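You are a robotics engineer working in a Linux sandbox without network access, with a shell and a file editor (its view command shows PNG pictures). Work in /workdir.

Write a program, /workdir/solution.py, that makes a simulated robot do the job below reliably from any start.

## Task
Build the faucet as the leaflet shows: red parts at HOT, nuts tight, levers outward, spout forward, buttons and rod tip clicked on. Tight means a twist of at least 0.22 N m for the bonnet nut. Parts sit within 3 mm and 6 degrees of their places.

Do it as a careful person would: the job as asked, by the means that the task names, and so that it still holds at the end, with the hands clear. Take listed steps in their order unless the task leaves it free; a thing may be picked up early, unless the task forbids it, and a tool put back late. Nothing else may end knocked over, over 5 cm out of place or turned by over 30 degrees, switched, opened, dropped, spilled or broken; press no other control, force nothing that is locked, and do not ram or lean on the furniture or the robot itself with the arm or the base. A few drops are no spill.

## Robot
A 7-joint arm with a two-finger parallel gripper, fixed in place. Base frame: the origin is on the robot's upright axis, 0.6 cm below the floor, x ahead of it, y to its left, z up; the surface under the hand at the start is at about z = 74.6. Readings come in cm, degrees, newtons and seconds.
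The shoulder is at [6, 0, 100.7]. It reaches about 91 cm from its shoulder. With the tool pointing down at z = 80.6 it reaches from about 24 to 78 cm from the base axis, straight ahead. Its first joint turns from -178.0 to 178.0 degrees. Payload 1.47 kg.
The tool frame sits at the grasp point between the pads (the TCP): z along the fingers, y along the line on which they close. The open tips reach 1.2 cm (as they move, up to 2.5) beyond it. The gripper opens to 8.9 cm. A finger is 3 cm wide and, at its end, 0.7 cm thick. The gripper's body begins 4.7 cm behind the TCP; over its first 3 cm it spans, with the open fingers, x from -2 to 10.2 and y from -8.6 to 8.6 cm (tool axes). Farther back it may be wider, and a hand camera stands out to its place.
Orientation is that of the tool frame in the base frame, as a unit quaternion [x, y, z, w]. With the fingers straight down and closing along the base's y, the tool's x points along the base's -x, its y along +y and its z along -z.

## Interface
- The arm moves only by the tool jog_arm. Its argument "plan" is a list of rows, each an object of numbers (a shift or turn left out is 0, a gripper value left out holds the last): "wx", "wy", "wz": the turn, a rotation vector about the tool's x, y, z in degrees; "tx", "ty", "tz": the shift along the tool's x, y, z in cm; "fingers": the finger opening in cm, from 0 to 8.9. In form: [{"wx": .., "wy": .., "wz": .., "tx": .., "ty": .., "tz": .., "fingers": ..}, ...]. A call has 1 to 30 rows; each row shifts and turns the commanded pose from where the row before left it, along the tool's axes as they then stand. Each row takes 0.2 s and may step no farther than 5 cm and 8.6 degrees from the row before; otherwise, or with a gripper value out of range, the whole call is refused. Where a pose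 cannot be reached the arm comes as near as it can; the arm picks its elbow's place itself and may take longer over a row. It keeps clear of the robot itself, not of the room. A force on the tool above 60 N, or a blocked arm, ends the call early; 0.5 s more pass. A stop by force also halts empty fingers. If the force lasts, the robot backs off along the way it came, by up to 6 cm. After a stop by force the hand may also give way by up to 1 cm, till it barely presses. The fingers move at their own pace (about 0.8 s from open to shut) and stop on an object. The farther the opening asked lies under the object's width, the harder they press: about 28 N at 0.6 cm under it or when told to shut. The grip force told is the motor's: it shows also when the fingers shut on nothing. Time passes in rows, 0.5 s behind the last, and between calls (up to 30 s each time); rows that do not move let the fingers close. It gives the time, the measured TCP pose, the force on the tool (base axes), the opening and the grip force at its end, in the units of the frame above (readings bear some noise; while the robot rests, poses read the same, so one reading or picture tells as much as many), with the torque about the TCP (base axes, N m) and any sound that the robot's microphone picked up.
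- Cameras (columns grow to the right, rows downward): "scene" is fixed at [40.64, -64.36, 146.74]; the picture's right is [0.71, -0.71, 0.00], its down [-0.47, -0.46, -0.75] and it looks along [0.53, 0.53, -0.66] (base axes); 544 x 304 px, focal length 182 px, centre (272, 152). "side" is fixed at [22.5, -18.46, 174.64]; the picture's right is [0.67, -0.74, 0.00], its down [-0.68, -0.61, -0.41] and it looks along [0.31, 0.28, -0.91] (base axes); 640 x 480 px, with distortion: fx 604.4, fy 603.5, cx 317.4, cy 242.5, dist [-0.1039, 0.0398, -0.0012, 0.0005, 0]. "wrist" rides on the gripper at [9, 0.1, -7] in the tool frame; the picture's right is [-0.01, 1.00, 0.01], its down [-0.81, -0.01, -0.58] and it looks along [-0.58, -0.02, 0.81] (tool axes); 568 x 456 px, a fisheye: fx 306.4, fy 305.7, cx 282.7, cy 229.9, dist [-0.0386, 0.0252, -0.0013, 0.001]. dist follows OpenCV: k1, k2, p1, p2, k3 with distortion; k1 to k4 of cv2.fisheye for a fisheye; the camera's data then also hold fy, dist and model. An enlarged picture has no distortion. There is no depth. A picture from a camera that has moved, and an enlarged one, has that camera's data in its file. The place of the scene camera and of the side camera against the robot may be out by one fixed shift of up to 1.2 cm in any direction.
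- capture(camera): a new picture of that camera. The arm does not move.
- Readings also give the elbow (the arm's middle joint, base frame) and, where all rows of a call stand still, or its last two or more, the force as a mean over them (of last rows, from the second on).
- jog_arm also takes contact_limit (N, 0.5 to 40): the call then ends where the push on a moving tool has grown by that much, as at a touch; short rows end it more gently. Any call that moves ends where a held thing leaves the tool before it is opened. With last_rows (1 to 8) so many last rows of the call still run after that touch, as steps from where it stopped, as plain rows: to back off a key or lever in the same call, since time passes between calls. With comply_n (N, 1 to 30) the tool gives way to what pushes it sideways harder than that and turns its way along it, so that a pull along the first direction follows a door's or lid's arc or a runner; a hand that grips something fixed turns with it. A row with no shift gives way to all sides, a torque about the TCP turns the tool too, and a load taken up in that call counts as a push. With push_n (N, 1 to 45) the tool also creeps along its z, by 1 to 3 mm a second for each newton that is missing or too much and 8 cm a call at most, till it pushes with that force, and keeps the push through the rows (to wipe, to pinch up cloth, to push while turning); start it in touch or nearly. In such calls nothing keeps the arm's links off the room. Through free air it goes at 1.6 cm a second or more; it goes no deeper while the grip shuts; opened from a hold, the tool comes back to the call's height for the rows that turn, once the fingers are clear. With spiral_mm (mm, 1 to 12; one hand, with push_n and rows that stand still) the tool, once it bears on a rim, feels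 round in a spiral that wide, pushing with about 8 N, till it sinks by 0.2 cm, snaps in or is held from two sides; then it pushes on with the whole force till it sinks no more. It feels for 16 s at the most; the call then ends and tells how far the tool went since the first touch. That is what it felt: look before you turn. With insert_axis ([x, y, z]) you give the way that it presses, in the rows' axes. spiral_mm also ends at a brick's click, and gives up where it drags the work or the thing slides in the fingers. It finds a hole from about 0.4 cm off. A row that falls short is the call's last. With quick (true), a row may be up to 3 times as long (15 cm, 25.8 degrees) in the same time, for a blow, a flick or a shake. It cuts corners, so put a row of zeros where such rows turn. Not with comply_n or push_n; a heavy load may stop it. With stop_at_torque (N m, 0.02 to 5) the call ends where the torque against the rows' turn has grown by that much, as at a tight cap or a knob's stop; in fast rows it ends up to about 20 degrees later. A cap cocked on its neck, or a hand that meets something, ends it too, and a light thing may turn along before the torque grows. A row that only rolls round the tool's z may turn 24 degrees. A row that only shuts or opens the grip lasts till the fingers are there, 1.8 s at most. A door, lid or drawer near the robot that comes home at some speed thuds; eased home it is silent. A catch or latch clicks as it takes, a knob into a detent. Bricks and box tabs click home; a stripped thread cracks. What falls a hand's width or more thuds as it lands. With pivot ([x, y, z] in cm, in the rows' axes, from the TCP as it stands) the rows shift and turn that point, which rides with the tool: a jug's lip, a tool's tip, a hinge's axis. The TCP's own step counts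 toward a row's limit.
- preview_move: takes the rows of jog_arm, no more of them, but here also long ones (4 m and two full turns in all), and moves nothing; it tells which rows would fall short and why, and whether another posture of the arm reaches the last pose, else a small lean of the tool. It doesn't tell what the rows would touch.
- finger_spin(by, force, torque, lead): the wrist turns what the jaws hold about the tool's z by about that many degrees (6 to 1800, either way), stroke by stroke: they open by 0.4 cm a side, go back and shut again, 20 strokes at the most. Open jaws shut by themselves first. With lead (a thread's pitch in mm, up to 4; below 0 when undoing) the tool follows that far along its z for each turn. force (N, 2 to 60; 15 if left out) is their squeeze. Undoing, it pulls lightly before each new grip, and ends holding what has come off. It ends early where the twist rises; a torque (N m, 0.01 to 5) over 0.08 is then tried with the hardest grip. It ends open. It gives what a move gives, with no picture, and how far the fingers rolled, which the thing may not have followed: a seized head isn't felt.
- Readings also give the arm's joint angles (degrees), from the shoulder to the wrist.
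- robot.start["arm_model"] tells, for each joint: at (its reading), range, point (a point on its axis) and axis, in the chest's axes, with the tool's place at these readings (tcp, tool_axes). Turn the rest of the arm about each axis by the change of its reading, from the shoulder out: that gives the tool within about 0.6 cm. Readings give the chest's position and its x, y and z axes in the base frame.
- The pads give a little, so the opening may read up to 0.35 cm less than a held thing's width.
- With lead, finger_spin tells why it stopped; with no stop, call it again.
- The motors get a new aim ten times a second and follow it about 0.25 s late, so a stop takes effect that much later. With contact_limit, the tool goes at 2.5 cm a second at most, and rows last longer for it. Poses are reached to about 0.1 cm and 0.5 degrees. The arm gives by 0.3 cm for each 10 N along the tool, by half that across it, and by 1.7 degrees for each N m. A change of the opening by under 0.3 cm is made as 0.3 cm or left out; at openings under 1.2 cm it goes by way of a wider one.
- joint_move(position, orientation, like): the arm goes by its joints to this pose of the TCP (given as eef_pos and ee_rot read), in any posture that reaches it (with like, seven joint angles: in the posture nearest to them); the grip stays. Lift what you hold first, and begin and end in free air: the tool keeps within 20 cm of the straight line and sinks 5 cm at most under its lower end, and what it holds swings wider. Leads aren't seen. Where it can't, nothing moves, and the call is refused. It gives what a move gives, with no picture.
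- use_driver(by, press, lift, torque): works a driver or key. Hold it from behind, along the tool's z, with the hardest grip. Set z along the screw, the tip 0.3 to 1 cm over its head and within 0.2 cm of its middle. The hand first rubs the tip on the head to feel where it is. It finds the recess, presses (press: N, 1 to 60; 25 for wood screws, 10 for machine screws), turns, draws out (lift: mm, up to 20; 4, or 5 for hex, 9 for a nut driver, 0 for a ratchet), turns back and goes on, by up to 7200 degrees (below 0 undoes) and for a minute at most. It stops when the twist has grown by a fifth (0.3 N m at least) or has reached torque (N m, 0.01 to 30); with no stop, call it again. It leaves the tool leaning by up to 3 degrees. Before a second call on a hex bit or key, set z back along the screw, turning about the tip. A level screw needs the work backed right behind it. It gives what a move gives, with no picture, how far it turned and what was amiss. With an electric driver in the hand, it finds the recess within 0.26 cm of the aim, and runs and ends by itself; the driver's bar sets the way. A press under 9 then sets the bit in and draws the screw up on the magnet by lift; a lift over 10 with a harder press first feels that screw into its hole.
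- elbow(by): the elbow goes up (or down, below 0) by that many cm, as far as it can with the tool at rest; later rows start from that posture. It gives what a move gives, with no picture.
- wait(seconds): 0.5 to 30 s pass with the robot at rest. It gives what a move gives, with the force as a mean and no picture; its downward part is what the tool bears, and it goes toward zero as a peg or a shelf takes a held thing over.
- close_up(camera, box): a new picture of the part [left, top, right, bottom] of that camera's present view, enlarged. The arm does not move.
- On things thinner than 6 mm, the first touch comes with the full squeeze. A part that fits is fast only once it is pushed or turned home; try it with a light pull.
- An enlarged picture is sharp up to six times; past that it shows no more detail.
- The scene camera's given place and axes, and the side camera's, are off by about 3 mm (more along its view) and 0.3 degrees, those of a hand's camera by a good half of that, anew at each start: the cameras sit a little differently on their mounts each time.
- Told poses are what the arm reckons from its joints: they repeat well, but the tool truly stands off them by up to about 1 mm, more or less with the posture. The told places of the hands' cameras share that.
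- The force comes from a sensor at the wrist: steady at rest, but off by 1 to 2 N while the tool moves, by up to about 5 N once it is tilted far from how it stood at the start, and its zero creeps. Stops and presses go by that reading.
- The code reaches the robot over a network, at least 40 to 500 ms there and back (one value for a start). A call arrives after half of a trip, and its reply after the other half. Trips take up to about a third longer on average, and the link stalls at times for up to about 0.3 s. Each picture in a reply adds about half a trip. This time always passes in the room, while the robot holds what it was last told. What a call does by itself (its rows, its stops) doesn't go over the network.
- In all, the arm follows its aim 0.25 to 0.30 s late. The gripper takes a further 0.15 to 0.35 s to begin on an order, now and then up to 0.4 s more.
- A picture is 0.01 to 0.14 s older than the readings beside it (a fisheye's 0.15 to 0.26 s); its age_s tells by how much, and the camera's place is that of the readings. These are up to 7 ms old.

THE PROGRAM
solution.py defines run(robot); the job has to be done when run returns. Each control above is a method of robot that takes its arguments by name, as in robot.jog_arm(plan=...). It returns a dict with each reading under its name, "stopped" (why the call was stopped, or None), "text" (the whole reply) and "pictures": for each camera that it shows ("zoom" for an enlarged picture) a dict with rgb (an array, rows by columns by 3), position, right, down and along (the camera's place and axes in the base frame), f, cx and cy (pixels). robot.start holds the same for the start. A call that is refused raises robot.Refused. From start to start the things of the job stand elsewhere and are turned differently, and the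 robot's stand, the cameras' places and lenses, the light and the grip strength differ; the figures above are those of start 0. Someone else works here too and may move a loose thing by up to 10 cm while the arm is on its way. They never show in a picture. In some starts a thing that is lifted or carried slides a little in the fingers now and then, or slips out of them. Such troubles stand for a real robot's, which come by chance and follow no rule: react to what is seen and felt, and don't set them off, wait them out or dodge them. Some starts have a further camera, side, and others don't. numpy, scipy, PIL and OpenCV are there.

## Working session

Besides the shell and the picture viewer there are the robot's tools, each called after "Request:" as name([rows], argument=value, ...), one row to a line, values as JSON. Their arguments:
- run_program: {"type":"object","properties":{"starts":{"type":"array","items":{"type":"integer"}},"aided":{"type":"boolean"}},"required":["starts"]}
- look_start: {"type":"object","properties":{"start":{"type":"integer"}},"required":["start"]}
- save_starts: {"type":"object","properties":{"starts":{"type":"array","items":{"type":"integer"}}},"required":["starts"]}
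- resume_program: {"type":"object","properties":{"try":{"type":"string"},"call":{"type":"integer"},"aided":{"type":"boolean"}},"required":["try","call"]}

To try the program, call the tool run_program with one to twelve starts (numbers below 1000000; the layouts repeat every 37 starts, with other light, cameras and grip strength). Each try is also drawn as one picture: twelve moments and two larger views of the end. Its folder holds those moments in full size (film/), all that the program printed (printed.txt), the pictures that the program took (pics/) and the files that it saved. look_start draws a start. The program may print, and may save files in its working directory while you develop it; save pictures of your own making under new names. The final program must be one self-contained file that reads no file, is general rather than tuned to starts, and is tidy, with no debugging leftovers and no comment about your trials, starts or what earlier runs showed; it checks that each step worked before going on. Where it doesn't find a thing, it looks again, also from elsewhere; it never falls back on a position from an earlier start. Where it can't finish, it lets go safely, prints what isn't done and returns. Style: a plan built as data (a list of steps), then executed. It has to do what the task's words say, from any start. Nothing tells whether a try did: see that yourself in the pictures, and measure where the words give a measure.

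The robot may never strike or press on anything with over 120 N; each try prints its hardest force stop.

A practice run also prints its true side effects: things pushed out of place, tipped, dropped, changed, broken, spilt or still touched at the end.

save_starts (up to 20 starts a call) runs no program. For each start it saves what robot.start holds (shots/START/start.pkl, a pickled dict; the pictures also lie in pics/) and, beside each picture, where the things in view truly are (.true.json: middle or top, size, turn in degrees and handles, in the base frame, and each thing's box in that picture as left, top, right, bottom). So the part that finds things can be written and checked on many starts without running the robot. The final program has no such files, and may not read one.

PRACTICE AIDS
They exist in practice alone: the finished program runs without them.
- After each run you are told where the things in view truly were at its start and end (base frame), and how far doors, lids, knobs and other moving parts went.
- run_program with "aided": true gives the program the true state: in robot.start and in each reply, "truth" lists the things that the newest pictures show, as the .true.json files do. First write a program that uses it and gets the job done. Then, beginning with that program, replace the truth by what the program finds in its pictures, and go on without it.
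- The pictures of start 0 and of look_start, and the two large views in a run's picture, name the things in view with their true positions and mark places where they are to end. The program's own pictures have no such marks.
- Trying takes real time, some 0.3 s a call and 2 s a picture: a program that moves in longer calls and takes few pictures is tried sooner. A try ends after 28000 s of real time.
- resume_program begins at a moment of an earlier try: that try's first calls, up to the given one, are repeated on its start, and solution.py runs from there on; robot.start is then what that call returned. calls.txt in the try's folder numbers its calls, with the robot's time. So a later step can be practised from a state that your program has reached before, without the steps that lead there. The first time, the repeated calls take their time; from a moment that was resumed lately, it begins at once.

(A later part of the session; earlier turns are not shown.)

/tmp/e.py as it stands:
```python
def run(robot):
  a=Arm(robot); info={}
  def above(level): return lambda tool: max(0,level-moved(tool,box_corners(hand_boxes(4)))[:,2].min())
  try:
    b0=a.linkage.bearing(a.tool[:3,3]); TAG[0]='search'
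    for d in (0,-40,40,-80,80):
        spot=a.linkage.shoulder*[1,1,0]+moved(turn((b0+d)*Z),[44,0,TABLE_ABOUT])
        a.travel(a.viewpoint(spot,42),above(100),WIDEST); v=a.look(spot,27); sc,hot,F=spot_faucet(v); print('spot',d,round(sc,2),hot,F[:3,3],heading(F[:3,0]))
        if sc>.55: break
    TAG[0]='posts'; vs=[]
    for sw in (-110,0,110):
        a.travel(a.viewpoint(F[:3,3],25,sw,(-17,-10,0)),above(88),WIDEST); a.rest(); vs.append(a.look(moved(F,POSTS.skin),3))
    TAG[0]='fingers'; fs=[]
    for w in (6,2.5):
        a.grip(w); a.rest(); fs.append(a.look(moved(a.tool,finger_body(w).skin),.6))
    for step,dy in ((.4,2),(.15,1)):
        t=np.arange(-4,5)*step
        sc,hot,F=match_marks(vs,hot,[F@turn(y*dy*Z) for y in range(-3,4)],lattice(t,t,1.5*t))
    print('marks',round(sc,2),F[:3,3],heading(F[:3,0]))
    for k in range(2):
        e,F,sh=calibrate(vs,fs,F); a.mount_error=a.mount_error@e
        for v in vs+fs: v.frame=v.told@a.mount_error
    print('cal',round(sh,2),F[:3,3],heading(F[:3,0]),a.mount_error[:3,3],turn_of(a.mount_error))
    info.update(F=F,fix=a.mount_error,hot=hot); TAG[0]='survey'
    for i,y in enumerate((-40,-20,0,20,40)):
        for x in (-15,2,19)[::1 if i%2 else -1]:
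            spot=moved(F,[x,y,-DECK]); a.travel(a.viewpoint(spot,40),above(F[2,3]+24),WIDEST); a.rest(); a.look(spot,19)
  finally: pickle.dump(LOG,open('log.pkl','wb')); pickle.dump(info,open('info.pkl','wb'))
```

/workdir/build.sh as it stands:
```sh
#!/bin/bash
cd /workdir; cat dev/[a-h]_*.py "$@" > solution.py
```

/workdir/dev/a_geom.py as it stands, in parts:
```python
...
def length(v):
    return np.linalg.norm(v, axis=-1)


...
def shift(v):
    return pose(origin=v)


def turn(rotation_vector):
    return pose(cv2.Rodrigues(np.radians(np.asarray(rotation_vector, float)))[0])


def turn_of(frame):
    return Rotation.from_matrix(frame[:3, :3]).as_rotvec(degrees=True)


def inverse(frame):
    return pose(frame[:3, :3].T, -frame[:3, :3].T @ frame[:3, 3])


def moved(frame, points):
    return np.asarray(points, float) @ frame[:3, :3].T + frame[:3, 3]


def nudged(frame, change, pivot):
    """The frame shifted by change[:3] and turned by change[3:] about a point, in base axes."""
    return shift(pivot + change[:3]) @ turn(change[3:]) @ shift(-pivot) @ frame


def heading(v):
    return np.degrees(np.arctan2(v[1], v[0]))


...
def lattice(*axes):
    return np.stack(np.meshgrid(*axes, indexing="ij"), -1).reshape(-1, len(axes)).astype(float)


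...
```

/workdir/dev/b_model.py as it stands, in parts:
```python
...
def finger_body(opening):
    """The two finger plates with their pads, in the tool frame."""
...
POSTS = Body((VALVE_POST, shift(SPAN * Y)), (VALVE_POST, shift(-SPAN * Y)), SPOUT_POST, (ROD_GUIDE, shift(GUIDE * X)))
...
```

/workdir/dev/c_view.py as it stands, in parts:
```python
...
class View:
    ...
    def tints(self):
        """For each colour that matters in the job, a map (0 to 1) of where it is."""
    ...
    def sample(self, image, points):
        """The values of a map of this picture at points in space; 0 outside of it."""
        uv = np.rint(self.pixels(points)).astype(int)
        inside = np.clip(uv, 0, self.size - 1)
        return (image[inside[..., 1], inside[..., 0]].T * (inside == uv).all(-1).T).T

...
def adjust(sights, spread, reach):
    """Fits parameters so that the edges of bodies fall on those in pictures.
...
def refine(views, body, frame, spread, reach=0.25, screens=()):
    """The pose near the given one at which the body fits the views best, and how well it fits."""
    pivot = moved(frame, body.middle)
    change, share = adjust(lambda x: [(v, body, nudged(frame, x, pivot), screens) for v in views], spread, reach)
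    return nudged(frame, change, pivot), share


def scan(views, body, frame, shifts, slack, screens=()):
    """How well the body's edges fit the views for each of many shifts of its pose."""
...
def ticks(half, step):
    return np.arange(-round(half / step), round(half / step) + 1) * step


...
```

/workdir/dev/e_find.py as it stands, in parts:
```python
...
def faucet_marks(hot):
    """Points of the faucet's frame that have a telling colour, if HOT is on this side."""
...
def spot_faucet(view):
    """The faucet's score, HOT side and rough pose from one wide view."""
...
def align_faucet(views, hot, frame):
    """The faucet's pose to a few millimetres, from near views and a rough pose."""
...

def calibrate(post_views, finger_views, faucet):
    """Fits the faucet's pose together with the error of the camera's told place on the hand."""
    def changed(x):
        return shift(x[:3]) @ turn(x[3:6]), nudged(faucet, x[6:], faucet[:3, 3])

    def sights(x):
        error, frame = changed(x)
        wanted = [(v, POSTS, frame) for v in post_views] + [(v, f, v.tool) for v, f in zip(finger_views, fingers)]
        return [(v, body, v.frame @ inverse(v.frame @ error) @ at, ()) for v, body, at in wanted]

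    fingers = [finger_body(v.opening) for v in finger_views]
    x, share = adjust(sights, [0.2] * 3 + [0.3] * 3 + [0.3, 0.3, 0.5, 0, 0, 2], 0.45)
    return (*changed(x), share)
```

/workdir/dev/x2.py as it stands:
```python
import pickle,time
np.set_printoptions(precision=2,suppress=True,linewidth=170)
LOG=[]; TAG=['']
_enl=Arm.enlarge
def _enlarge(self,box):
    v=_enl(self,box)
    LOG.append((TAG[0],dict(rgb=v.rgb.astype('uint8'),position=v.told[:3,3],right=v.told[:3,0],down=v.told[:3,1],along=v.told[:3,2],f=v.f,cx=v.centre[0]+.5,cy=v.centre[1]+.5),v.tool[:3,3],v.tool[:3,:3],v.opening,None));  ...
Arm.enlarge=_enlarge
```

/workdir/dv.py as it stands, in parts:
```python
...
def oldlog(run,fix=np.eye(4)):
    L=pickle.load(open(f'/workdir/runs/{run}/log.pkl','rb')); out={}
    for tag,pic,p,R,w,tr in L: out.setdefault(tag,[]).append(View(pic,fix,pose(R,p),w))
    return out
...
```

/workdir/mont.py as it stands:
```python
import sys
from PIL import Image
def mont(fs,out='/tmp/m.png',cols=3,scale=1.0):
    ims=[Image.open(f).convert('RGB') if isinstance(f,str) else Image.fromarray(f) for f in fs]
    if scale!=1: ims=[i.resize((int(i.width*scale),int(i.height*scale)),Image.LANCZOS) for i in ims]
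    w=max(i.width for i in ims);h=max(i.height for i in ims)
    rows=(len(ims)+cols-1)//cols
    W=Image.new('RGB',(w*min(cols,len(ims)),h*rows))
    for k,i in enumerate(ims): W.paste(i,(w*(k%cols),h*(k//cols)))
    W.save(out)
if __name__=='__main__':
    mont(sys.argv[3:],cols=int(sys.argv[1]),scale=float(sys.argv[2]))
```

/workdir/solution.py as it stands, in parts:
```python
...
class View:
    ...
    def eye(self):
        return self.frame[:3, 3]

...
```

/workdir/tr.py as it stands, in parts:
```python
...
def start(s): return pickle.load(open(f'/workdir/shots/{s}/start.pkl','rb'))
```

View /tmp/m.png

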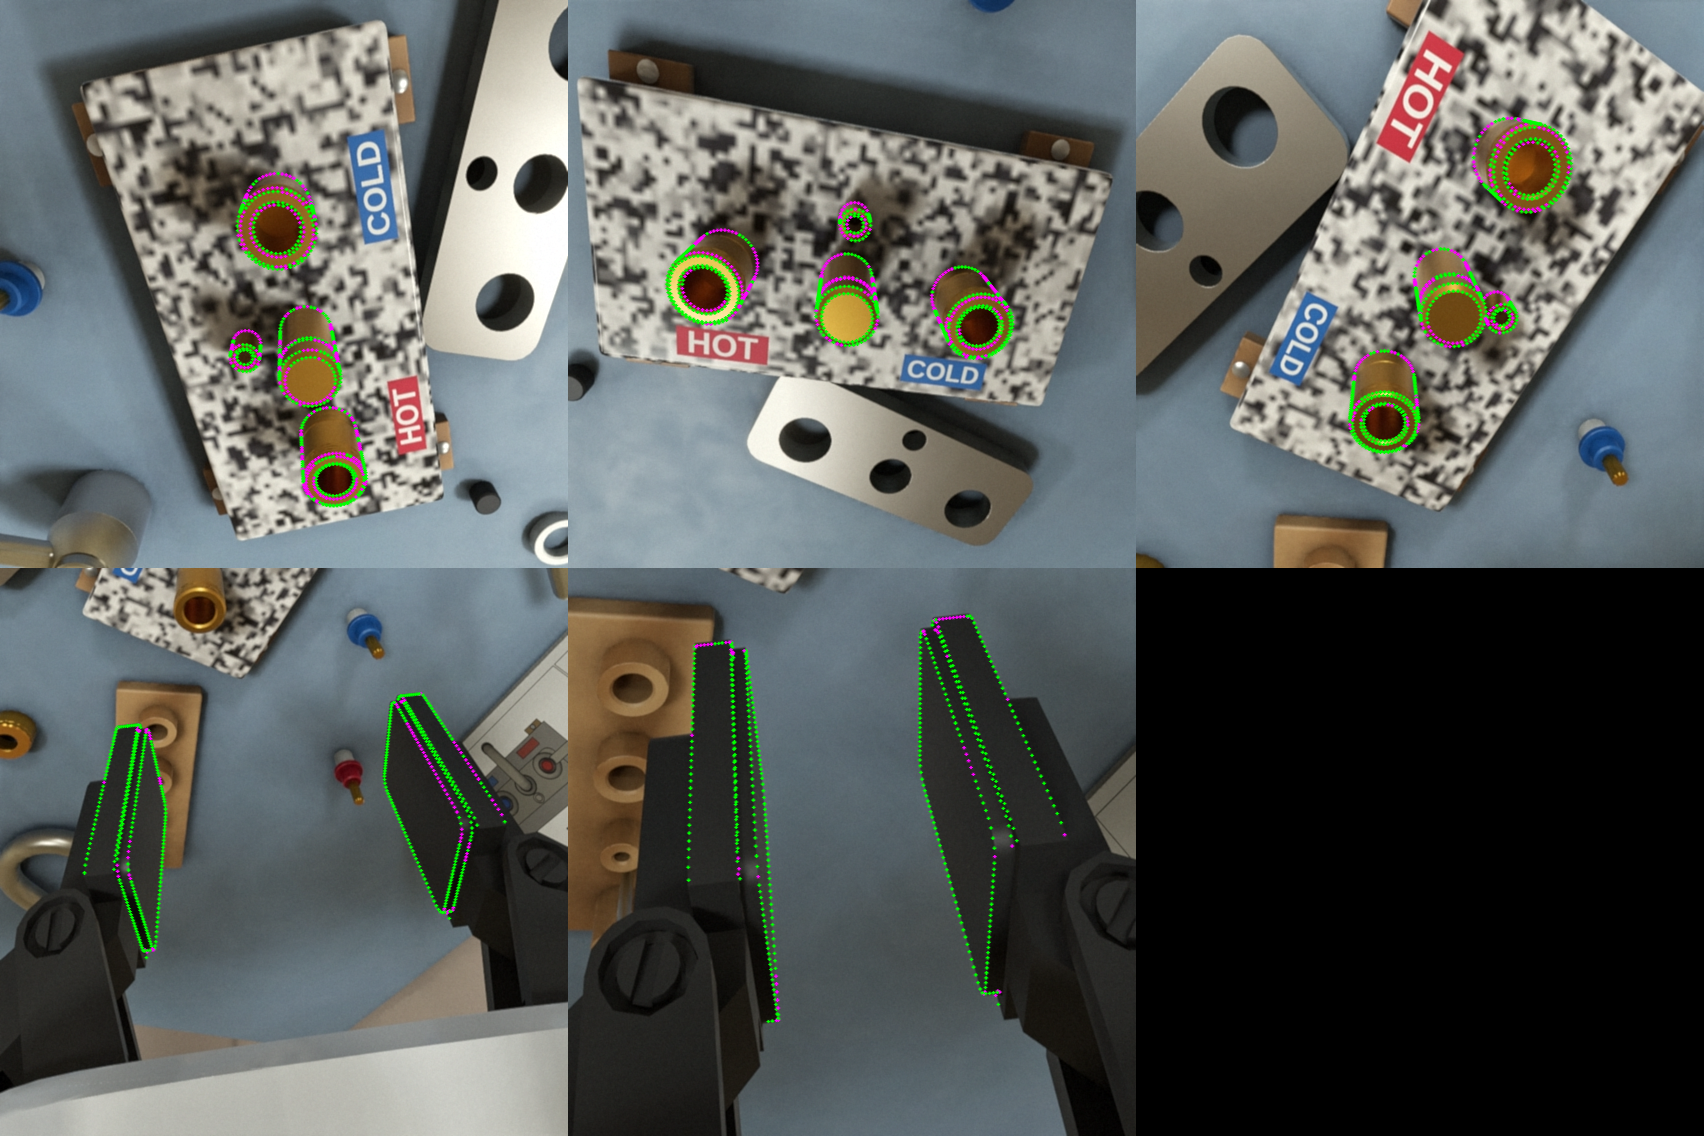

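```bash
cd /workdir && python3 - <<'E'
s=open('dev/e_find.py').read()
a=s.index("def calibrate(")
s=s[:a]+'''def calibrate(post_views, finger_views, hot, faucet):
    """Fits the error of the camera's told place on the hand, and the faucet's pose, to the views.

    Gives both, and the share of the posts' edges that fit in the worst view.
    """
    def corrected(error):
        for view in post_views + finger_views:
            view.frame = view.told @ error
        return error

    def changed(x):
        return shift(x[:3]) @ turn(x[3:6]), nudged(faucet, x[6:], faucet[:3, 3])

    def sights(x):
        error, frame = changed(x)
        wanted = [(v, POSTS, frame) for v in post_views] + [(v, f, v.tool) for v, f in zip(finger_views, fingers)]
        return [(v, body, v.frame @ inverse(v.frame @ error) @ at, ()) for v, body, at in wanted]

    fingers = [finger_body(v.opening) for v in finger_views]
    corrected(np.eye(4))
    offsets = lattice(*[ticks(0.8, 0.1)] * 3)
    scores = sum(scan([v], f, v.tool, -offsets @ v.frame[:3, :3].T, 0.12) for v, f in zip(finger_views, fingers))
    mount_error = corrected(shift(offsets[np.argmax(scores - 0.1 * length(offsets) ** 2)]))
    faucet = align_faucet(post_views, hot, faucet)
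    for reach in (0.4, 0.25, 0.15):
        change, _ = adjust(sights, [0.2] * 3 + [0.3] * 3 + [0.3, 0.3, 0.5, 0, 0, 2], reach)
        further, faucet = changed(change)
        mount_error = corrected(mount_error @ further)
    return mount_error, faucet, min(refine([v], POSTS, faucet, [0.05] * 3 + [0] * 3, 0.1)[1] for v in post_views)


'''
open('dev/e_find.py','w').write(s)
s=open('/tmp/e.py').read()
a=s.index("    for step,dy"); b=s.index("    print('cal'")
s=s[:a]+"    a.mount_error,F,sh=calibrate(vs,fs,hot,F)\n"+s[b:]
open('/tmp/e.py','w').write(s)
E
cat > /tmp/t.py <<'E'
from dv import *
L=oldlog('018_start2'); s,hot,F=spot_faucet(L['search'][-1]); vs,fs=L['posts'],L['fingers']
t=time.time(); E,F,sh=calibrate(vs,fs,hot,F)
print('cal',round(sh,2),F[:3,3],heading(F[:3,0]),E[:3,3],turn_of(E),time.time()-t)
pickle.dump(dict(F=F,fix=E,hot=hot),open('runs/018_start2/info.pkl','wb'))
E
./py /tmp/t.py; ./build.sh dev/x2.py /tmp/e.py; cp /tmp/e.py dev/x_survey.py
```

```text
cal 0.47 [29.576 48.848 76.035] 49.389375492469156 [-0.343 -0.113 -0.221] [ 0.148 -0.093 -0.039] 3.876234531402588
```

Request:
run_program(starts=[0,3,4,5,6,7,8,9,10,11])

```text
start 0: the program ran to its end; ended at 132 s after 114 calls; force stops 0; side effects: none; picture: runs/019_start0/film.png
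truly, at the start (base frame, cm): cover plate middle [38.0, 8.5, 75.5], turned -82.0 degrees; valve seat middle [29.9, 18.7, 75.3], turned -37.0 degrees; hot cartridge middle [49.2, -2.5, 77.0], turned -77.0 degrees; faucet handle middle [60.7, 11.8, 77.8], turned 87.0 degrees; valve seat middle [42.2, 38.9, 75.3], turned -45.0 degrees; cold cartridge middle [30.3, -1.2, 77.0], turned 158.0 degrees; faucet handle middle [57.3, 25.5, 77.8], turned 98.0 degrees; spout ring middle [53.3, 40.6, 75.1], turned -180.0 degrees; spout middle [58.0, -23.7, 76.4], turned 55.0 degrees; lift rod middle [60.3, -13.9, 79.4], turned -73.0 degrees; bonnet nut middle [55.0, -11.7, 75.4], turned 31.0 degrees; hot index button middle [49.5, 35.7, 75.4], turned -88.0 degrees; bonnet nut middle [46.2, -15.9, 75.4], turned 176.0 degrees; cold index button middle [34.2, -5.5, 75.4], turned -28.0 degrees; lift rod tip middle [41.9, -7.5, 75.5], turned -19.0 degrees
truly, at the end (base frame, cm): cover plate middle [38.0, 8.5, 75.5], turned -82.0 degrees; valve seat middle [29.9, 18.7, 75.3], turned -37.0 degrees; hot cartridge middle [49.2, -2.5, 77.0], turned -77.0 degrees; faucet handle middle [60.7, 11.8, 77.8], turned 87.0 degrees; valve seat middle [42.2, 38.9, 75.3], turned -45.0 degrees; cold cartridge middle [30.3, -1.2, 77.0], turned 158.0 degrees; faucet handle middle [57.3, 25.5, 77.8], turned 98.0 degrees; spout ring middle [53.3, 40.6, 75.1], turned -180.0 degrees; spout middle [58.0, -23.7, 76.4], turned 55.0 degrees; lift rod middle [60.3, -13.9, 79.4], turned -73.0 degrees; bonnet nut middle [55.0, -11.7, 75.4], turned 31.0 degrees; hot index button middle [49.5, 35.7, 75.4], turned -88.0 degrees; bonnet nut middle [46.2, -15.9, 75.4], turned 176.0 degrees; cold index button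 middle [34.2, -5.5, 75.4], turned -28.0 degrees; lift rod tip middle [41.9, -7.5, 75.5], turned -19.0 degrees
spot 0 0.68 1 [47.56 10.96 77.  ] 5.0
cal 0.49 [47.52 11.48 77.53] 2.954694658118231 [ 0.07 -0.11  0.05] [ 0.46 -0.29  0.1 ]

start 3: the program ran to its end; ended at 115 s after 110 calls; force stops 0; side effects: none; picture: runs/019_start3/film.png
truly, at the start (base frame, cm): cover plate middle [31.5, 0.1, 74.6], turned -88.0 degrees; valve seat middle [35.0, -21.0, 74.4], turned 82.0 degrees; hot cartridge middle [40.9, -25.1, 76.1], turned 81.0 degrees; faucet handle middle [54.5, 20.6, 76.8], turned 115.0 degrees; valve seat middle [32.7, -13.9, 74.4], turned -13.0 degrees; cold cartridge middle [44.0, -11.5, 76.1], turned -100.0 degrees; faucet handle middle [60.5, 0.5, 76.8], turned -116.0 degrees; spout ring middle [55.9, 32.4, 74.1], turned 15.0 degrees; spout middle [49.4, -27.8, 75.3], turned 78.0 degrees; lift rod middle [55.0, -15.5, 78.5], turned -129.0 degrees; bonnet nut middle [33.3, -25.6, 74.5], turned -8.0 degrees; hot index button middle [31.0, 22.1, 74.5], turned -103.0 degrees; bonnet nut middle [38.0, 15.8, 74.5], turned -107.0 degrees; cold index button middle [27.8, -22.2, 74.5], turned -167.0 degrees; lift rod tip middle [44.7, 24.0, 74.6], turned 93.0 degrees; parts block middle [56.3, -15.3, 75.6], turned -101.0 degrees
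truly, at the end (base frame, cm): cover plate middle [31.5, 0.1, 74.6], turned -88.0 degrees; valve seat middle [35.0, -21.0, 74.4], turned 82.0 degrees; hot cartridge middle [40.9, -25.1, 76.1], turned 81.0 degrees; faucet handle middle [54.5, 20.6, 76.8], turned 115.0 degrees; valve seat middle [32.7, -13.9, 74.4], turned -13.0 degrees; cold cartridge middle [44.0, -11.5, 76.1], turned -100.0 degrees; faucet handle middle [60.5, 0.5, 76.8], turned -116.0 degrees; spout ring middle [55.9, 32.4, 74.1], turned 15.0 degrees; spout middle [49.4, -27.8, 75.3], turned 78.0 degrees; lift rod middle [55.0, -15.5, 78.5], turned -129.0 degrees; bonnet nut middle [33.3, -25.6, 74.5], turned -8.0 degrees; hot index button middle [31.0, 22.1, 74.5], turned -103.0 degrees; bonnet nut middle [38.0, 15.8, 74.5], turned -107.0 degrees; cold index button middle [27.8, -22.2, 74.5], turned -167.0 degrees; lift rod tip middle [44.7, 24.0, 74.6], turned 93.0 degrees
spot 0 0.61 1 [44.58 -0.95 77.  ] 0.0
cal 0.47 [44.71  0.19 76.52] -0.07537338766551595 [-0.1  -0.21 -0.25] [ 0.19 -0.13  0.07]

start 4: the program ran to its end; ended at 129 s after 112 calls; force stops 0; side effects: none; picture: runs/019_start4/film.png
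truly, at the start (base frame, cm): cover plate middle [25.5, 28.1, 74.9], turned -19.0 degrees; valve seat middle [48.3, 17.9, 74.7], turned 129.0 degrees; hot cartridge middle [67.1, 15.2, 76.3], turned -88.0 degrees; faucet handle middle [26.1, 50.2, 77.1], turned 10.0 degrees; valve seat middle [16.4, 41.3, 74.7], turned 151.0 degrees; cold cartridge middle [51.7, 30.0, 76.3], turned -7.0 degrees; faucet handle middle [17.6, 56.0, 77.1], turned 166.0 degrees; spout ring middle [38.1, 50.0, 74.4], turned 63.0 degrees; spout middle [57.1, 23.1, 75.3], turned -145.0 degrees; lift rod middle [61.1, 32.0, 78.8], turned -146.0 degrees; bonnet nut middle [14.0, 46.9, 74.8], turned -41.0 degrees; hot index button middle [37.8, 14.2, 74.8], turned 19.0 degrees; bonnet nut middle [9.8, 38.7, 74.8], turned 169.0 degrees; cold index button middle [39.0, 24.2, 74.8], turned -54.0 degrees; lift rod tip middle [3.7, 53.1, 74.9], turned 90.0 degrees
truly, at the end (base frame, cm): cover plate middle [25.5, 28.1, 74.9], turned -19.0 degrees; valve seat middle [48.3, 17.9, 74.7], turned 129.0 degrees; hot cartridge middle [67.1, 15.2, 76.3], turned -88.0 degrees; faucet handle middle [26.1, 50.2, 77.1], turned 10.0 degrees; valve seat middle [16.4, 41.3, 74.7], turned 151.0 degrees; cold cartridge middle [51.7, 30.0, 76.3], turned -7.0 degrees; faucet handle middle [17.6, 56.0, 77.1], turned 166.0 degrees; spout ring middle [38.1, 50.0, 74.4], turned 63.0 degrees; spout middle [57.1, 23.1, 75.3], turned -145.0 degrees; lift rod middle [61.1, 32.0, 78.8], turned -146.0 degrees; bonnet nut middle [14.0, 46.9, 74.8], turned -41.0 degrees; hot index button middle [37.8, 14.2, 74.8], turned 19.0 degrees; bonnet nut middle [9.8, 38.7, 74.8], turned 169.0 degrees; cold index button middle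 [39.0, 24.2, 74.8], turned -54.0 degrees; lift rod tip middle [3.7, 53.1, 74.9], turned 90.0 degrees
spot 0 0.78 1 [33.56 37.73 77.  ] 50.0
cal 0.58 [33.43 37.78 76.87] 48.10664167102211 [-0.12 -0.05  0.45] [ 0.21 -0.17  0.08]

start 5: the program ran to its end; ended at 128 s after 113 calls; force stops 0; side effects: none; picture: runs/019_start5/film.png
truly, at the start (base frame, cm): cover plate middle [18.2, 36.7, 75.6], turned -77.0 degrees; valve seat middle [44.3, 26.3, 75.4], turned 65.0 degrees; hot cartridge middle [42.1, 52.7, 77.0], turned 129.0 degrees; faucet handle middle [6.9, 62.6, 77.8], turned -127.0 degrees; valve seat middle [36.7, 54.7, 75.4], turned -144.0 degrees; cold cartridge middle [44.5, 8.8, 77.0], turned -161.0 degrees; faucet handle middle [24.0, 65.9, 77.8], turned 115.0 degrees; spout ring middle [27.4, 31.3, 75.1], turned -89.0 degrees; spout middle [79.5, 37.9, 76.0], turned 5.0 degrees; lift rod middle [59.2, 25.2, 79.5], turned -4.0 degrees; bonnet nut middle [25.9, 51.8, 75.5], turned -97.0 degrees; hot index button middle [45.2, 16.0, 75.5], turned -20.0 degrees; bonnet nut middle [11.8, 51.1, 75.5], turned 17.0 degrees; cold index button middle [11.9, 75.6, 75.5], turned -128.0 degrees; lift rod tip middle [45.7, 32.8, 75.6], turned 61.0 degrees; parts block middle [60.7, 27.4, 76.5], turned -77.0 degrees
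truly, at the end (base frame, cm): cover plate middle [18.2, 36.7, 75.6], turned -77.0 degrees; valve seat middle [44.3, 26.3, 75.4], turned 65.0 degrees; hot cartridge middle [42.1, 52.7, 77.0], turned 129.0 degrees; faucet handle middle [6.9, 62.6, 77.8], turned -127.0 degrees; valve seat middle [36.7, 54.7, 75.4], turned -144.0 degrees; cold cartridge middle [44.5, 8.8, 77.0], turned -161.0 degrees; faucet handle middle [24.0, 65.9, 77.8], turned 115.0 degrees; spout ring middle [27.4, 31.3, 75.1], turned -89.0 degrees; spout middle [79.5, 37.9, 76.0], turned 5.0 degrees; lift rod middle [59.2, 25.2, 79.5], turned -4.0 degrees; bonnet nut middle [25.9, 51.8, 75.5], turned -97.0 degrees; hot index button middle [45.2, 16.0, 75.5], turned -20.0 degrees; bonnet nut middle [11.8, 51.1, 75.5], turned 17.0 degrees; cold index button middle [11.9, 75.6, 75.5], turned -128.0 degrees; lift rod tip middle [45.7, 32.8, 75.6], turned 61.0 degrees
spot 0 0.58 1 [35.97 42.15 77.  ] 55.0
cal 0.5 [36.25 42.26 77.57] 50.848560005998486 [-0.01  0.17 -0.07] [ 0.27 -0.04  0.05]

start 6: the program crashed; ended at 40 s after 32 calls; force stops 0; side effects: none; picture: runs/019_start6/film.png
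truly, at the start (base frame, cm): cover plate middle [41.3, 21.3, 74.3], turned 105.0 degrees; valve seat middle [24.1, 44.8, 74.1], turned -30.0 degrees; hot cartridge middle [65.3, 35.0, 75.8], turned -87.0 degrees; faucet handle middle [36.4, 64.0, 76.6], turned 50.0 degrees; valve seat middle [54.2, 10.4, 74.1], turned -88.0 degrees; cold cartridge middle [55.5, 51.8, 75.8], turned -41.0 degrees; faucet handle middle [17.4, 53.9, 76.6], turned 166.0 degrees; spout ring middle [55.6, 46.8, 73.9], turned -50.0 degrees; spout middle [75.6, 15.2, 74.8], turned -64.0 degrees; lift rod middle [79.1, 21.9, 78.2], turned 34.0 degrees; bonnet nut middle [51.1, 50.0, 74.3], turned -19.0 degrees; hot index button middle [56.8, 4.3, 74.2], turned -150.0 degrees; bonnet nut middle [60.5, 9.0, 74.3], turned -133.0 degrees; cold index button middle [38.1, 52.5, 74.2], turned -38.0 degrees; lift rod tip middle [61.7, 48.1, 74.4], turned -143.0 degrees
truly, at the end (base frame, cm): cover plate middle [41.3, 21.3, 74.3], turned 105.0 degrees; valve seat middle [24.1, 44.8, 74.1], turned -30.0 degrees; hot cartridge middle [65.3, 35.0, 75.8], turned -87.0 degrees; faucet handle middle [36.4, 64.0, 76.6], turned 50.0 degrees; valve seat middle [54.2, 10.4, 74.1], turned -88.0 degrees; cold cartridge middle [55.5, 51.8, 75.8], turned -41.0 degrees; faucet handle middle [17.4, 53.9, 76.6], turned 166.0 degrees; spout ring middle [55.6, 46.8, 73.9], turned -50.0 degrees; spout middle [75.6, 15.2, 74.8], turned -64.0 degrees; lift rod middle [79.1, 21.9, 78.2], turned 34.0 degrees; bonnet nut middle [51.1, 50.0, 74.3], turned -19.0 degrees; hot index button middle [56.8, 4.3, 74.2], turned -150.0 degrees; bonnet nut middle [60.5, 9.0, 74.3], turned -133.0 degrees; cold index button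 middle [38.1, 52.5, 74.2], turned -38.0 degrees; lift rod tip middle [61.7, 48.1, 74.4], turned -143.0 degrees
spot 0 0.37 1 [45.57 34.54 77.  ] -145.0
spot -40 0.37 1 [47.35 33.75 77.  ] 45.0
spot 40 0.0 1 [ 0.   0.  -5.2] 0.0
spot -80 0.38 -1 [48.36 31.   77.  ] -130.0
spot 80 0.0 1 [ 0.   0.  -5.2] 0.0
Traceback (most recent call last):
  File "solution.py", line 882, in run
    a.travel(a.viewpoint(F[:3,3],25,sw,(-17,-10,0)),above(88),WIDEST); a.rest(); vs.append(a.look(moved(F,POSTS.skin),3))
             ~~~~~~~~~~~^^^^^^^^^^^^^^^^^^^^^^^^^^^
  File "solution.py", line 764, in viewpoint
    raise Setback("the camera can't be brought there")
<run_path>.Setback: the camera can't be brought there

start 7: the program ran to its end; ended at 111 s after 112 calls; force stops 0; side effects: none; picture: runs/019_start7/film.png
truly, at the start (base frame, cm): cover plate middle [32.8, 31.5, 75.0], turned -98.0 degrees; valve seat middle [20.7, 46.5, 74.8], turned -21.0 degrees; hot cartridge middle [64.9, 29.6, 77.7], turned 54.0 degrees; faucet handle middle [25.5, 59.6, 77.3], turned -130.0 degrees; valve seat middle [46.5, 22.6, 74.8], turned -59.0 degrees; cold cartridge middle [58.5, 16.4, 76.5], turned -56.0 degrees; faucet handle middle [41.3, 50.1, 77.3], turned -133.0 degrees; spout ring middle [59.6, 52.1, 74.6], turned -25.0 degrees; spout middle [82.2, 24.7, 75.5], turned 101.0 degrees; lift rod middle [65.0, 27.3, 78.9], turned -21.0 degrees; bonnet nut middle [49.5, 15.7, 74.9], turned -48.0 degrees; hot index button middle [28.2, 49.5, 74.9], turned -107.0 degrees; bonnet nut middle [18.7, 51.4, 74.9], turned -99.0 degrees; cold index button middle [10.5, 51.8, 74.9], turned 46.0 degrees; lift rod tip middle [49.8, 28.5, 75.0], turned -166.0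 degrees
truly, at the end (base frame, cm): cover plate middle [32.8, 31.5, 75.0], turned -98.0 degrees; valve seat middle [20.7, 46.5, 74.8], turned -21.0 degrees; hot cartridge middle [64.9, 29.6, 77.7], turned 54.0 degrees; faucet handle middle [25.5, 59.6, 77.3], turned -130.0 degrees; valve seat middle [46.5, 22.6, 74.8], turned -59.0 degrees; cold cartridge middle [58.5, 16.4, 76.5], turned -56.0 degrees; faucet handle middle [41.3, 50.1, 77.3], turned -133.0 degrees; spout ring middle [59.6, 52.1, 74.6], turned -25.0 degrees; spout middle [82.2, 24.7, 75.5], turned 101.0 degrees; lift rod middle [65.0, 27.3, 78.9], turned -21.0 degrees; bonnet nut middle [49.5, 15.7, 74.9], turned -48.0 degrees; hot index button middle [28.2, 49.5, 74.9], turned -107.0 degrees; bonnet nut middle [18.7, 51.4, 74.9], turned -99.0 degrees; cold index button middle [10.5, 51.8, 74.9], turned 46.0 degrees; lift rod tip middle [49.8, 28.5, 75.0], turned -166.0 degrees
spot 0 0.77 1 [41.06 41.78 77.  ] 45.0
cal 0.49 [40.95 41.85 77.03] 45.0913383703225 [-0.17 -0.03 -0.17] [ 0.06 -0.18  0.21]

start 8: the program ran to its end; ended at 153 s after 114 calls; force stops 0; side effects: none; picture: runs/019_start8/film.png
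truly, at the start (base frame, cm): cover plate middle [38.0, 28.2, 74.9], turned -92.0 degrees; valve seat middle [59.7, 15.4, 74.7], turned -16.0 degrees; hot cartridge middle [74.2, 10.9, 76.4], turned -76.0 degrees; faucet handle middle [27.9, 67.0, 77.2], turned 117.0 degrees; valve seat middle [26.1, 39.6, 74.7], turned 63.0 degrees; cold cartridge middle [47.2, 59.1, 76.4], turned -104.0 degrees; faucet handle middle [14.8, 55.9, 77.2], turned 0.0 degrees; spout ring middle [76.6, 14.8, 74.5], turned 147.0 degrees; spout middle [73.3, 18.0, 75.5], turned -17.0 degrees; lift rod middle [63.2, 24.3, 78.8], turned 119.0 degrees; bonnet nut middle [22.4, 47.7, 74.8], turned -47.0 degrees; hot index button middle [53.7, 15.3, 74.8], turned 21.0 degrees; bonnet nut middle [25.2, 57.2, 74.8], turned -77.0 degrees; cold index button middle [50.5, 22.1, 74.8], turned 130.0 degrees; lift rod tip middle [51.7, 42.8, 74.9], turned -133.0 degrees
truly, at the end (base frame, cm): cover plate middle [38.0, 28.2, 74.9], turned -92.0 degrees; valve seat middle [59.7, 15.4, 74.7], turned -16.0 degrees; hot cartridge middle [74.2, 10.9, 76.4], turned -76.0 degrees; faucet handle middle [27.9, 67.0, 77.2], turned 117.0 degrees; valve seat middle [26.1, 39.6, 74.7], turned 63.0 degrees; cold cartridge middle [47.2, 59.1, 76.4], turned -104.0 degrees; faucet handle middle [14.8, 55.9, 77.2], turned 0.0 degrees; spout ring middle [76.6, 14.8, 74.5], turned 147.0 degrees; spout middle [73.3, 18.0, 75.5], turned -17.0 degrees; lift rod middle [63.2, 24.3, 78.8], turned 119.0 degrees; bonnet nut middle [22.4, 47.7, 74.8], turned -47.0 degrees; hot index button middle [53.7, 15.3, 74.8], turned 21.0 degrees; bonnet nut middle [25.2, 57.2, 74.8], turned -77.0 degrees; cold index button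 middle [50.5, 22.1, 74.8], turned 130.0 degrees; lift rod tip middle [51.7, 42.8, 74.9], turned -133.0 degrees
spot 0 0.87 1 [45.47 39.07 77.  ] 45.0
cal 0.55 [45.53 39.31 76.95] 41.56321858667592 [-0.12 -0.04  0.1 ] [ 0.14 -0.17  0.16]

start 9: the program ran to its end; ended at 141 s after 113 calls; force stops 0; side effects: none; picture: runs/019_start9/film.png
truly, at the start (base frame, cm): cover plate middle [32.6, 33.6, 74.8], turned 144.0 degrees; valve seat middle [43.3, 31.5, 74.6], turned -66.0 degrees; hot cartridge middle [38.1, 21.9, 76.3], turned -123.0 degrees; faucet handle middle [24.5, 77.6, 77.0], turned -171.0 degrees; valve seat middle [56.2, 30.1, 74.6], turned -154.0 degrees; cold cartridge middle [39.8, 57.7, 76.3], turned 161.0 degrees; faucet handle middle [11.9, 69.5, 77.0], turned -125.0 degrees; spout ring middle [43.9, 25.3, 74.3], turned -162.0 degrees; spout middle [68.0, 19.0, 75.2], turned -117.0 degrees; lift rod middle [70.7, 27.0, 78.7], turned 50.0 degrees; bonnet nut middle [29.0, 51.0, 74.7], turned -33.0 degrees; hot index button middle [50.7, 30.0, 74.7], turned -119.0 degrees; bonnet nut middle [13.3, 59.3, 74.7], turned -120.0 degrees; cold index button middle [26.3, 44.6, 74.7], turned -165.0 degrees; lift rod tip middle [22.9, 47.6, 74.8], turned -126.0 degrees
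truly, at the end (base frame, cm): cover plate middle [32.6, 33.6, 74.8], turned 144.0 degrees; valve seat middle [43.3, 31.5, 74.6], turned -66.0 degrees; hot cartridge middle [38.1, 21.9, 76.3], turned -123.0 degrees; faucet handle middle [24.5, 77.6, 77.0], turned -171.0 degrees; valve seat middle [56.2, 30.1, 74.6], turned -154.0 degrees; cold cartridge middle [39.8, 57.7, 76.3], turned 161.0 degrees; faucet handle middle [11.9, 69.5, 77.0], turned -125.0 degrees; spout ring middle [43.9, 25.3, 74.3], turned -162.0 degrees; spout middle [68.0, 19.0, 75.2], turned -117.0 degrees; lift rod middle [70.7, 27.0, 78.7], turned 50.0 degrees; bonnet nut middle [29.0, 51.0, 74.7], turned -33.0 degrees; hot index button middle [50.7, 30.0, 74.7], turned -119.0 degrees; bonnet nut middle [13.3, 59.3, 74.7], turned -120.0 degrees; cold index button middle [26.3, 44.6, 74.7], turned -165.0 degrees; lift rod tip middle [22.9, 47.6, 74.8], turned -126.0 degrees
spot 0 0.61 1 [41.72 44.53 77.  ] 45.0
cal 0.47 [41.79 44.83 76.76] 43.52501478324395 [-0.03 -0.21  0.21] [ 0.23 -0.03  0.12]

start 10: the program ran to its end; ended at 129 s after 118 calls; force stops 0; side effects: none; picture: runs/019_start10/film.png
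truly, at the start (base frame, cm): cover plate middle [48.3, -7.4, 74.6], turned 80.0 degrees; valve seat middle [56.9, 18.5, 74.4], turned 16.0 degrees; hot cartridge middle [74.6, -10.1, 76.0], turned 54.0 degrees; faucet handle middle [67.4, -1.0, 76.8], turned 171.0 degrees; valve seat middle [61.7, 17.8, 74.4], turned -159.0 degrees; cold cartridge middle [76.7, -30.9, 76.0], turned 4.0 degrees; faucet handle middle [74.2, 14.7, 76.8], turned 44.0 degrees; spout ring middle [44.8, -35.4, 74.1], turned 128.0 degrees; spout middle [58.3, -61.4, 75.0], turned -152.0 degrees; lift rod middle [63.6, -41.5, 78.5], turned -124.0 degrees; bonnet nut middle [53.0, -30.1, 74.5], turned 168.0 degrees; hot index button middle [53.4, 12.2, 74.5], turned -137.0 degrees; bonnet nut middle [45.0, -29.5, 74.5], turned 110.0 degrees; cold index button middle [42.7, -18.0, 74.5], turned -93.0 degrees; lift rod tip middle [53.4, 19.8, 74.6], turned 69.0 degrees
truly, at the end (base frame, cm): cover plate middle [48.3, -7.4, 74.6], turned 80.0 degrees; valve seat middle [56.9, 18.5, 74.4], turned 16.0 degrees; hot cartridge middle [74.6, -10.1, 76.0], turned 54.0 degrees; faucet handle middle [67.4, -1.0, 76.8], turned 171.0 degrees; valve seat middle [61.7, 17.8, 74.4], turned -159.0 degrees; cold cartridge middle [76.7, -30.9, 76.0], turned 4.0 degrees; faucet handle middle [74.2, 14.7, 76.8], turned 44.0 degrees; spout ring middle [44.8, -35.4, 74.1], turned 128.0 degrees; spout middle [58.3, -61.4, 75.0], turned -152.0 degrees; lift rod middle [63.6, -41.5, 78.5], turned -124.0 degrees; bonnet nut middle [53.0, -30.1, 74.5], turned 168.0 degrees; hot index button middle [53.4, 12.2, 74.5], turned -137.0 degrees; bonnet nut middle [45.0, -29.5, 74.5], turned 110.0 degrees; cold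 index button middle [42.7, -18.0, 74.5], turned -93.0 degrees; lift rod tip middle [53.4, 19.8, 74.6], turned 69.0 degrees
spot 0 0.41 1 [58.34 -4.64 77.  ] -19.999999999999993
spot -40 0.72 1 [59.31 -6.71 77.  ] -5.000000000000009
cal 0.53 [59.62 -6.68 76.57] -4.700973146019453 [-0.08 -0.04  0.07] [ 0.53 -0.18 -0.01]

start 11: the program ran to its end; ended at 145 s after 111 calls; force stops 0; side effects: none; picture: runs/019_start11/film.png
truly, at the start (base frame, cm): cover plate middle [24.0, 33.1, 74.0], turned -4.0 degrees; valve seat middle [48.9, 10.5, 73.8], turned -116.0 degrees; hot cartridge middle [44.3, 47.5, 75.5], turned 89.0 degrees; faucet handle middle [28.3, 61.2, 76.3], turned 127.0 degrees; valve seat middle [46.6, 6.9, 73.8], turned 8.0 degrees; cold cartridge middle [54.7, 51.5, 75.5], turned -49.0 degrees; faucet handle middle [45.6, 58.1, 76.3], turned 85.0 degrees; spout ring middle [59.4, 29.0, 73.6], turned -25.0 degrees; spout middle [77.4, 13.4, 74.4], turned -169.0 degrees; lift rod middle [69.8, 26.9, 77.9], turned 76.0 degrees; bonnet nut middle [16.7, 63.3, 73.9], turned 135.0 degrees; hot index button middle [49.3, 20.4, 73.9], turned 139.0 degrees; bonnet nut middle [27.5, 49.8, 73.9], turned -59.0 degrees; cold index button middle [49.4, 41.0, 73.9], turned -5.0 degrees; lift rod tip middle [35.9, 43.2, 74.0], turned -147.0 degrees
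truly, at the end (base frame, cm): cover plate middle [24.0, 33.1, 74.0], turned -4.0 degrees; valve seat middle [48.9, 10.5, 73.8], turned -116.0 degrees; hot cartridge middle [44.3, 47.5, 75.5], turned 89.0 degrees; faucet handle middle [28.3, 61.2, 76.3], turned 127.0 degrees; valve seat middle [46.6, 6.9, 73.8], turned 8.0 degrees; cold cartridge middle [54.7, 51.5, 75.5], turned -49.0 degrees; faucet handle middle [45.6, 58.1, 76.3], turned 85.0 degrees; spout ring middle [59.4, 29.0, 73.6], turned -25.0 degrees; spout middle [77.4, 13.4, 74.4], turned -169.0 degrees; lift rod middle [69.8, 26.9, 77.9], turned 76.0 degrees; bonnet nut middle [16.7, 63.3, 73.9], turned 135.0 degrees; hot index button middle [49.3, 20.4, 73.9], turned 139.0 degrees; bonnet nut middle [27.5, 49.8, 73.9], turned -59.0 degrees; cold index button middle [49.4, 41.0, 73.9], turned -5.0 degrees; lift rod tip middle [35.9, 43.2, 74.0], turned -147.0 degrees
spot 0 0.62 1 [44.59 33.01 77.  ] 45.0
cal 0.49 [44.31 34.58 76.06] 40.77376556042657 [-0.16 -0.12 -0.04] [ 0.09 -0.3  -0.05]
```

```bash
cd /workdir
cat > /tmp/t.py <<'E'
from dv import *
L=oldlog('019_start6')['search']; M=oldlog('019_start10')['search']
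mont([x for v in (L[0],L[1],M[0]) for x in (v.rgb.astype('uint8'),(np.dstack([v.tints[k] for k in ('speckled','brass','warm')])*255).astype('uint8'))],cols=6,scale=.55)
v=L[1]; F=shift([47.35,33.75,76.4])@turn(45*Z)
for c,p in faucet_marks(1): print(c,v.sample(v.tints[c],moved(F,p)).mean(),v.sample(v.smooth,moved(F,p)).mean(0))
E
./py /tmp/t.py
```

```text
warm 0.22742172 [130.775 109.041 127.75 ]
cool 0.7875943 [ 91.818 109.211 138.019]
brass 0.12626481 [86.694 70.414 67.501]
brass 0.21839151 [97.622 73.173 59.072]
brass 0.24727438 [99.288 74.799 60.97 ]
speckled 0.9230731 [108.144 107.353 117.549]
speckled 0.6442571 [110.517 108.331 118.412]
```

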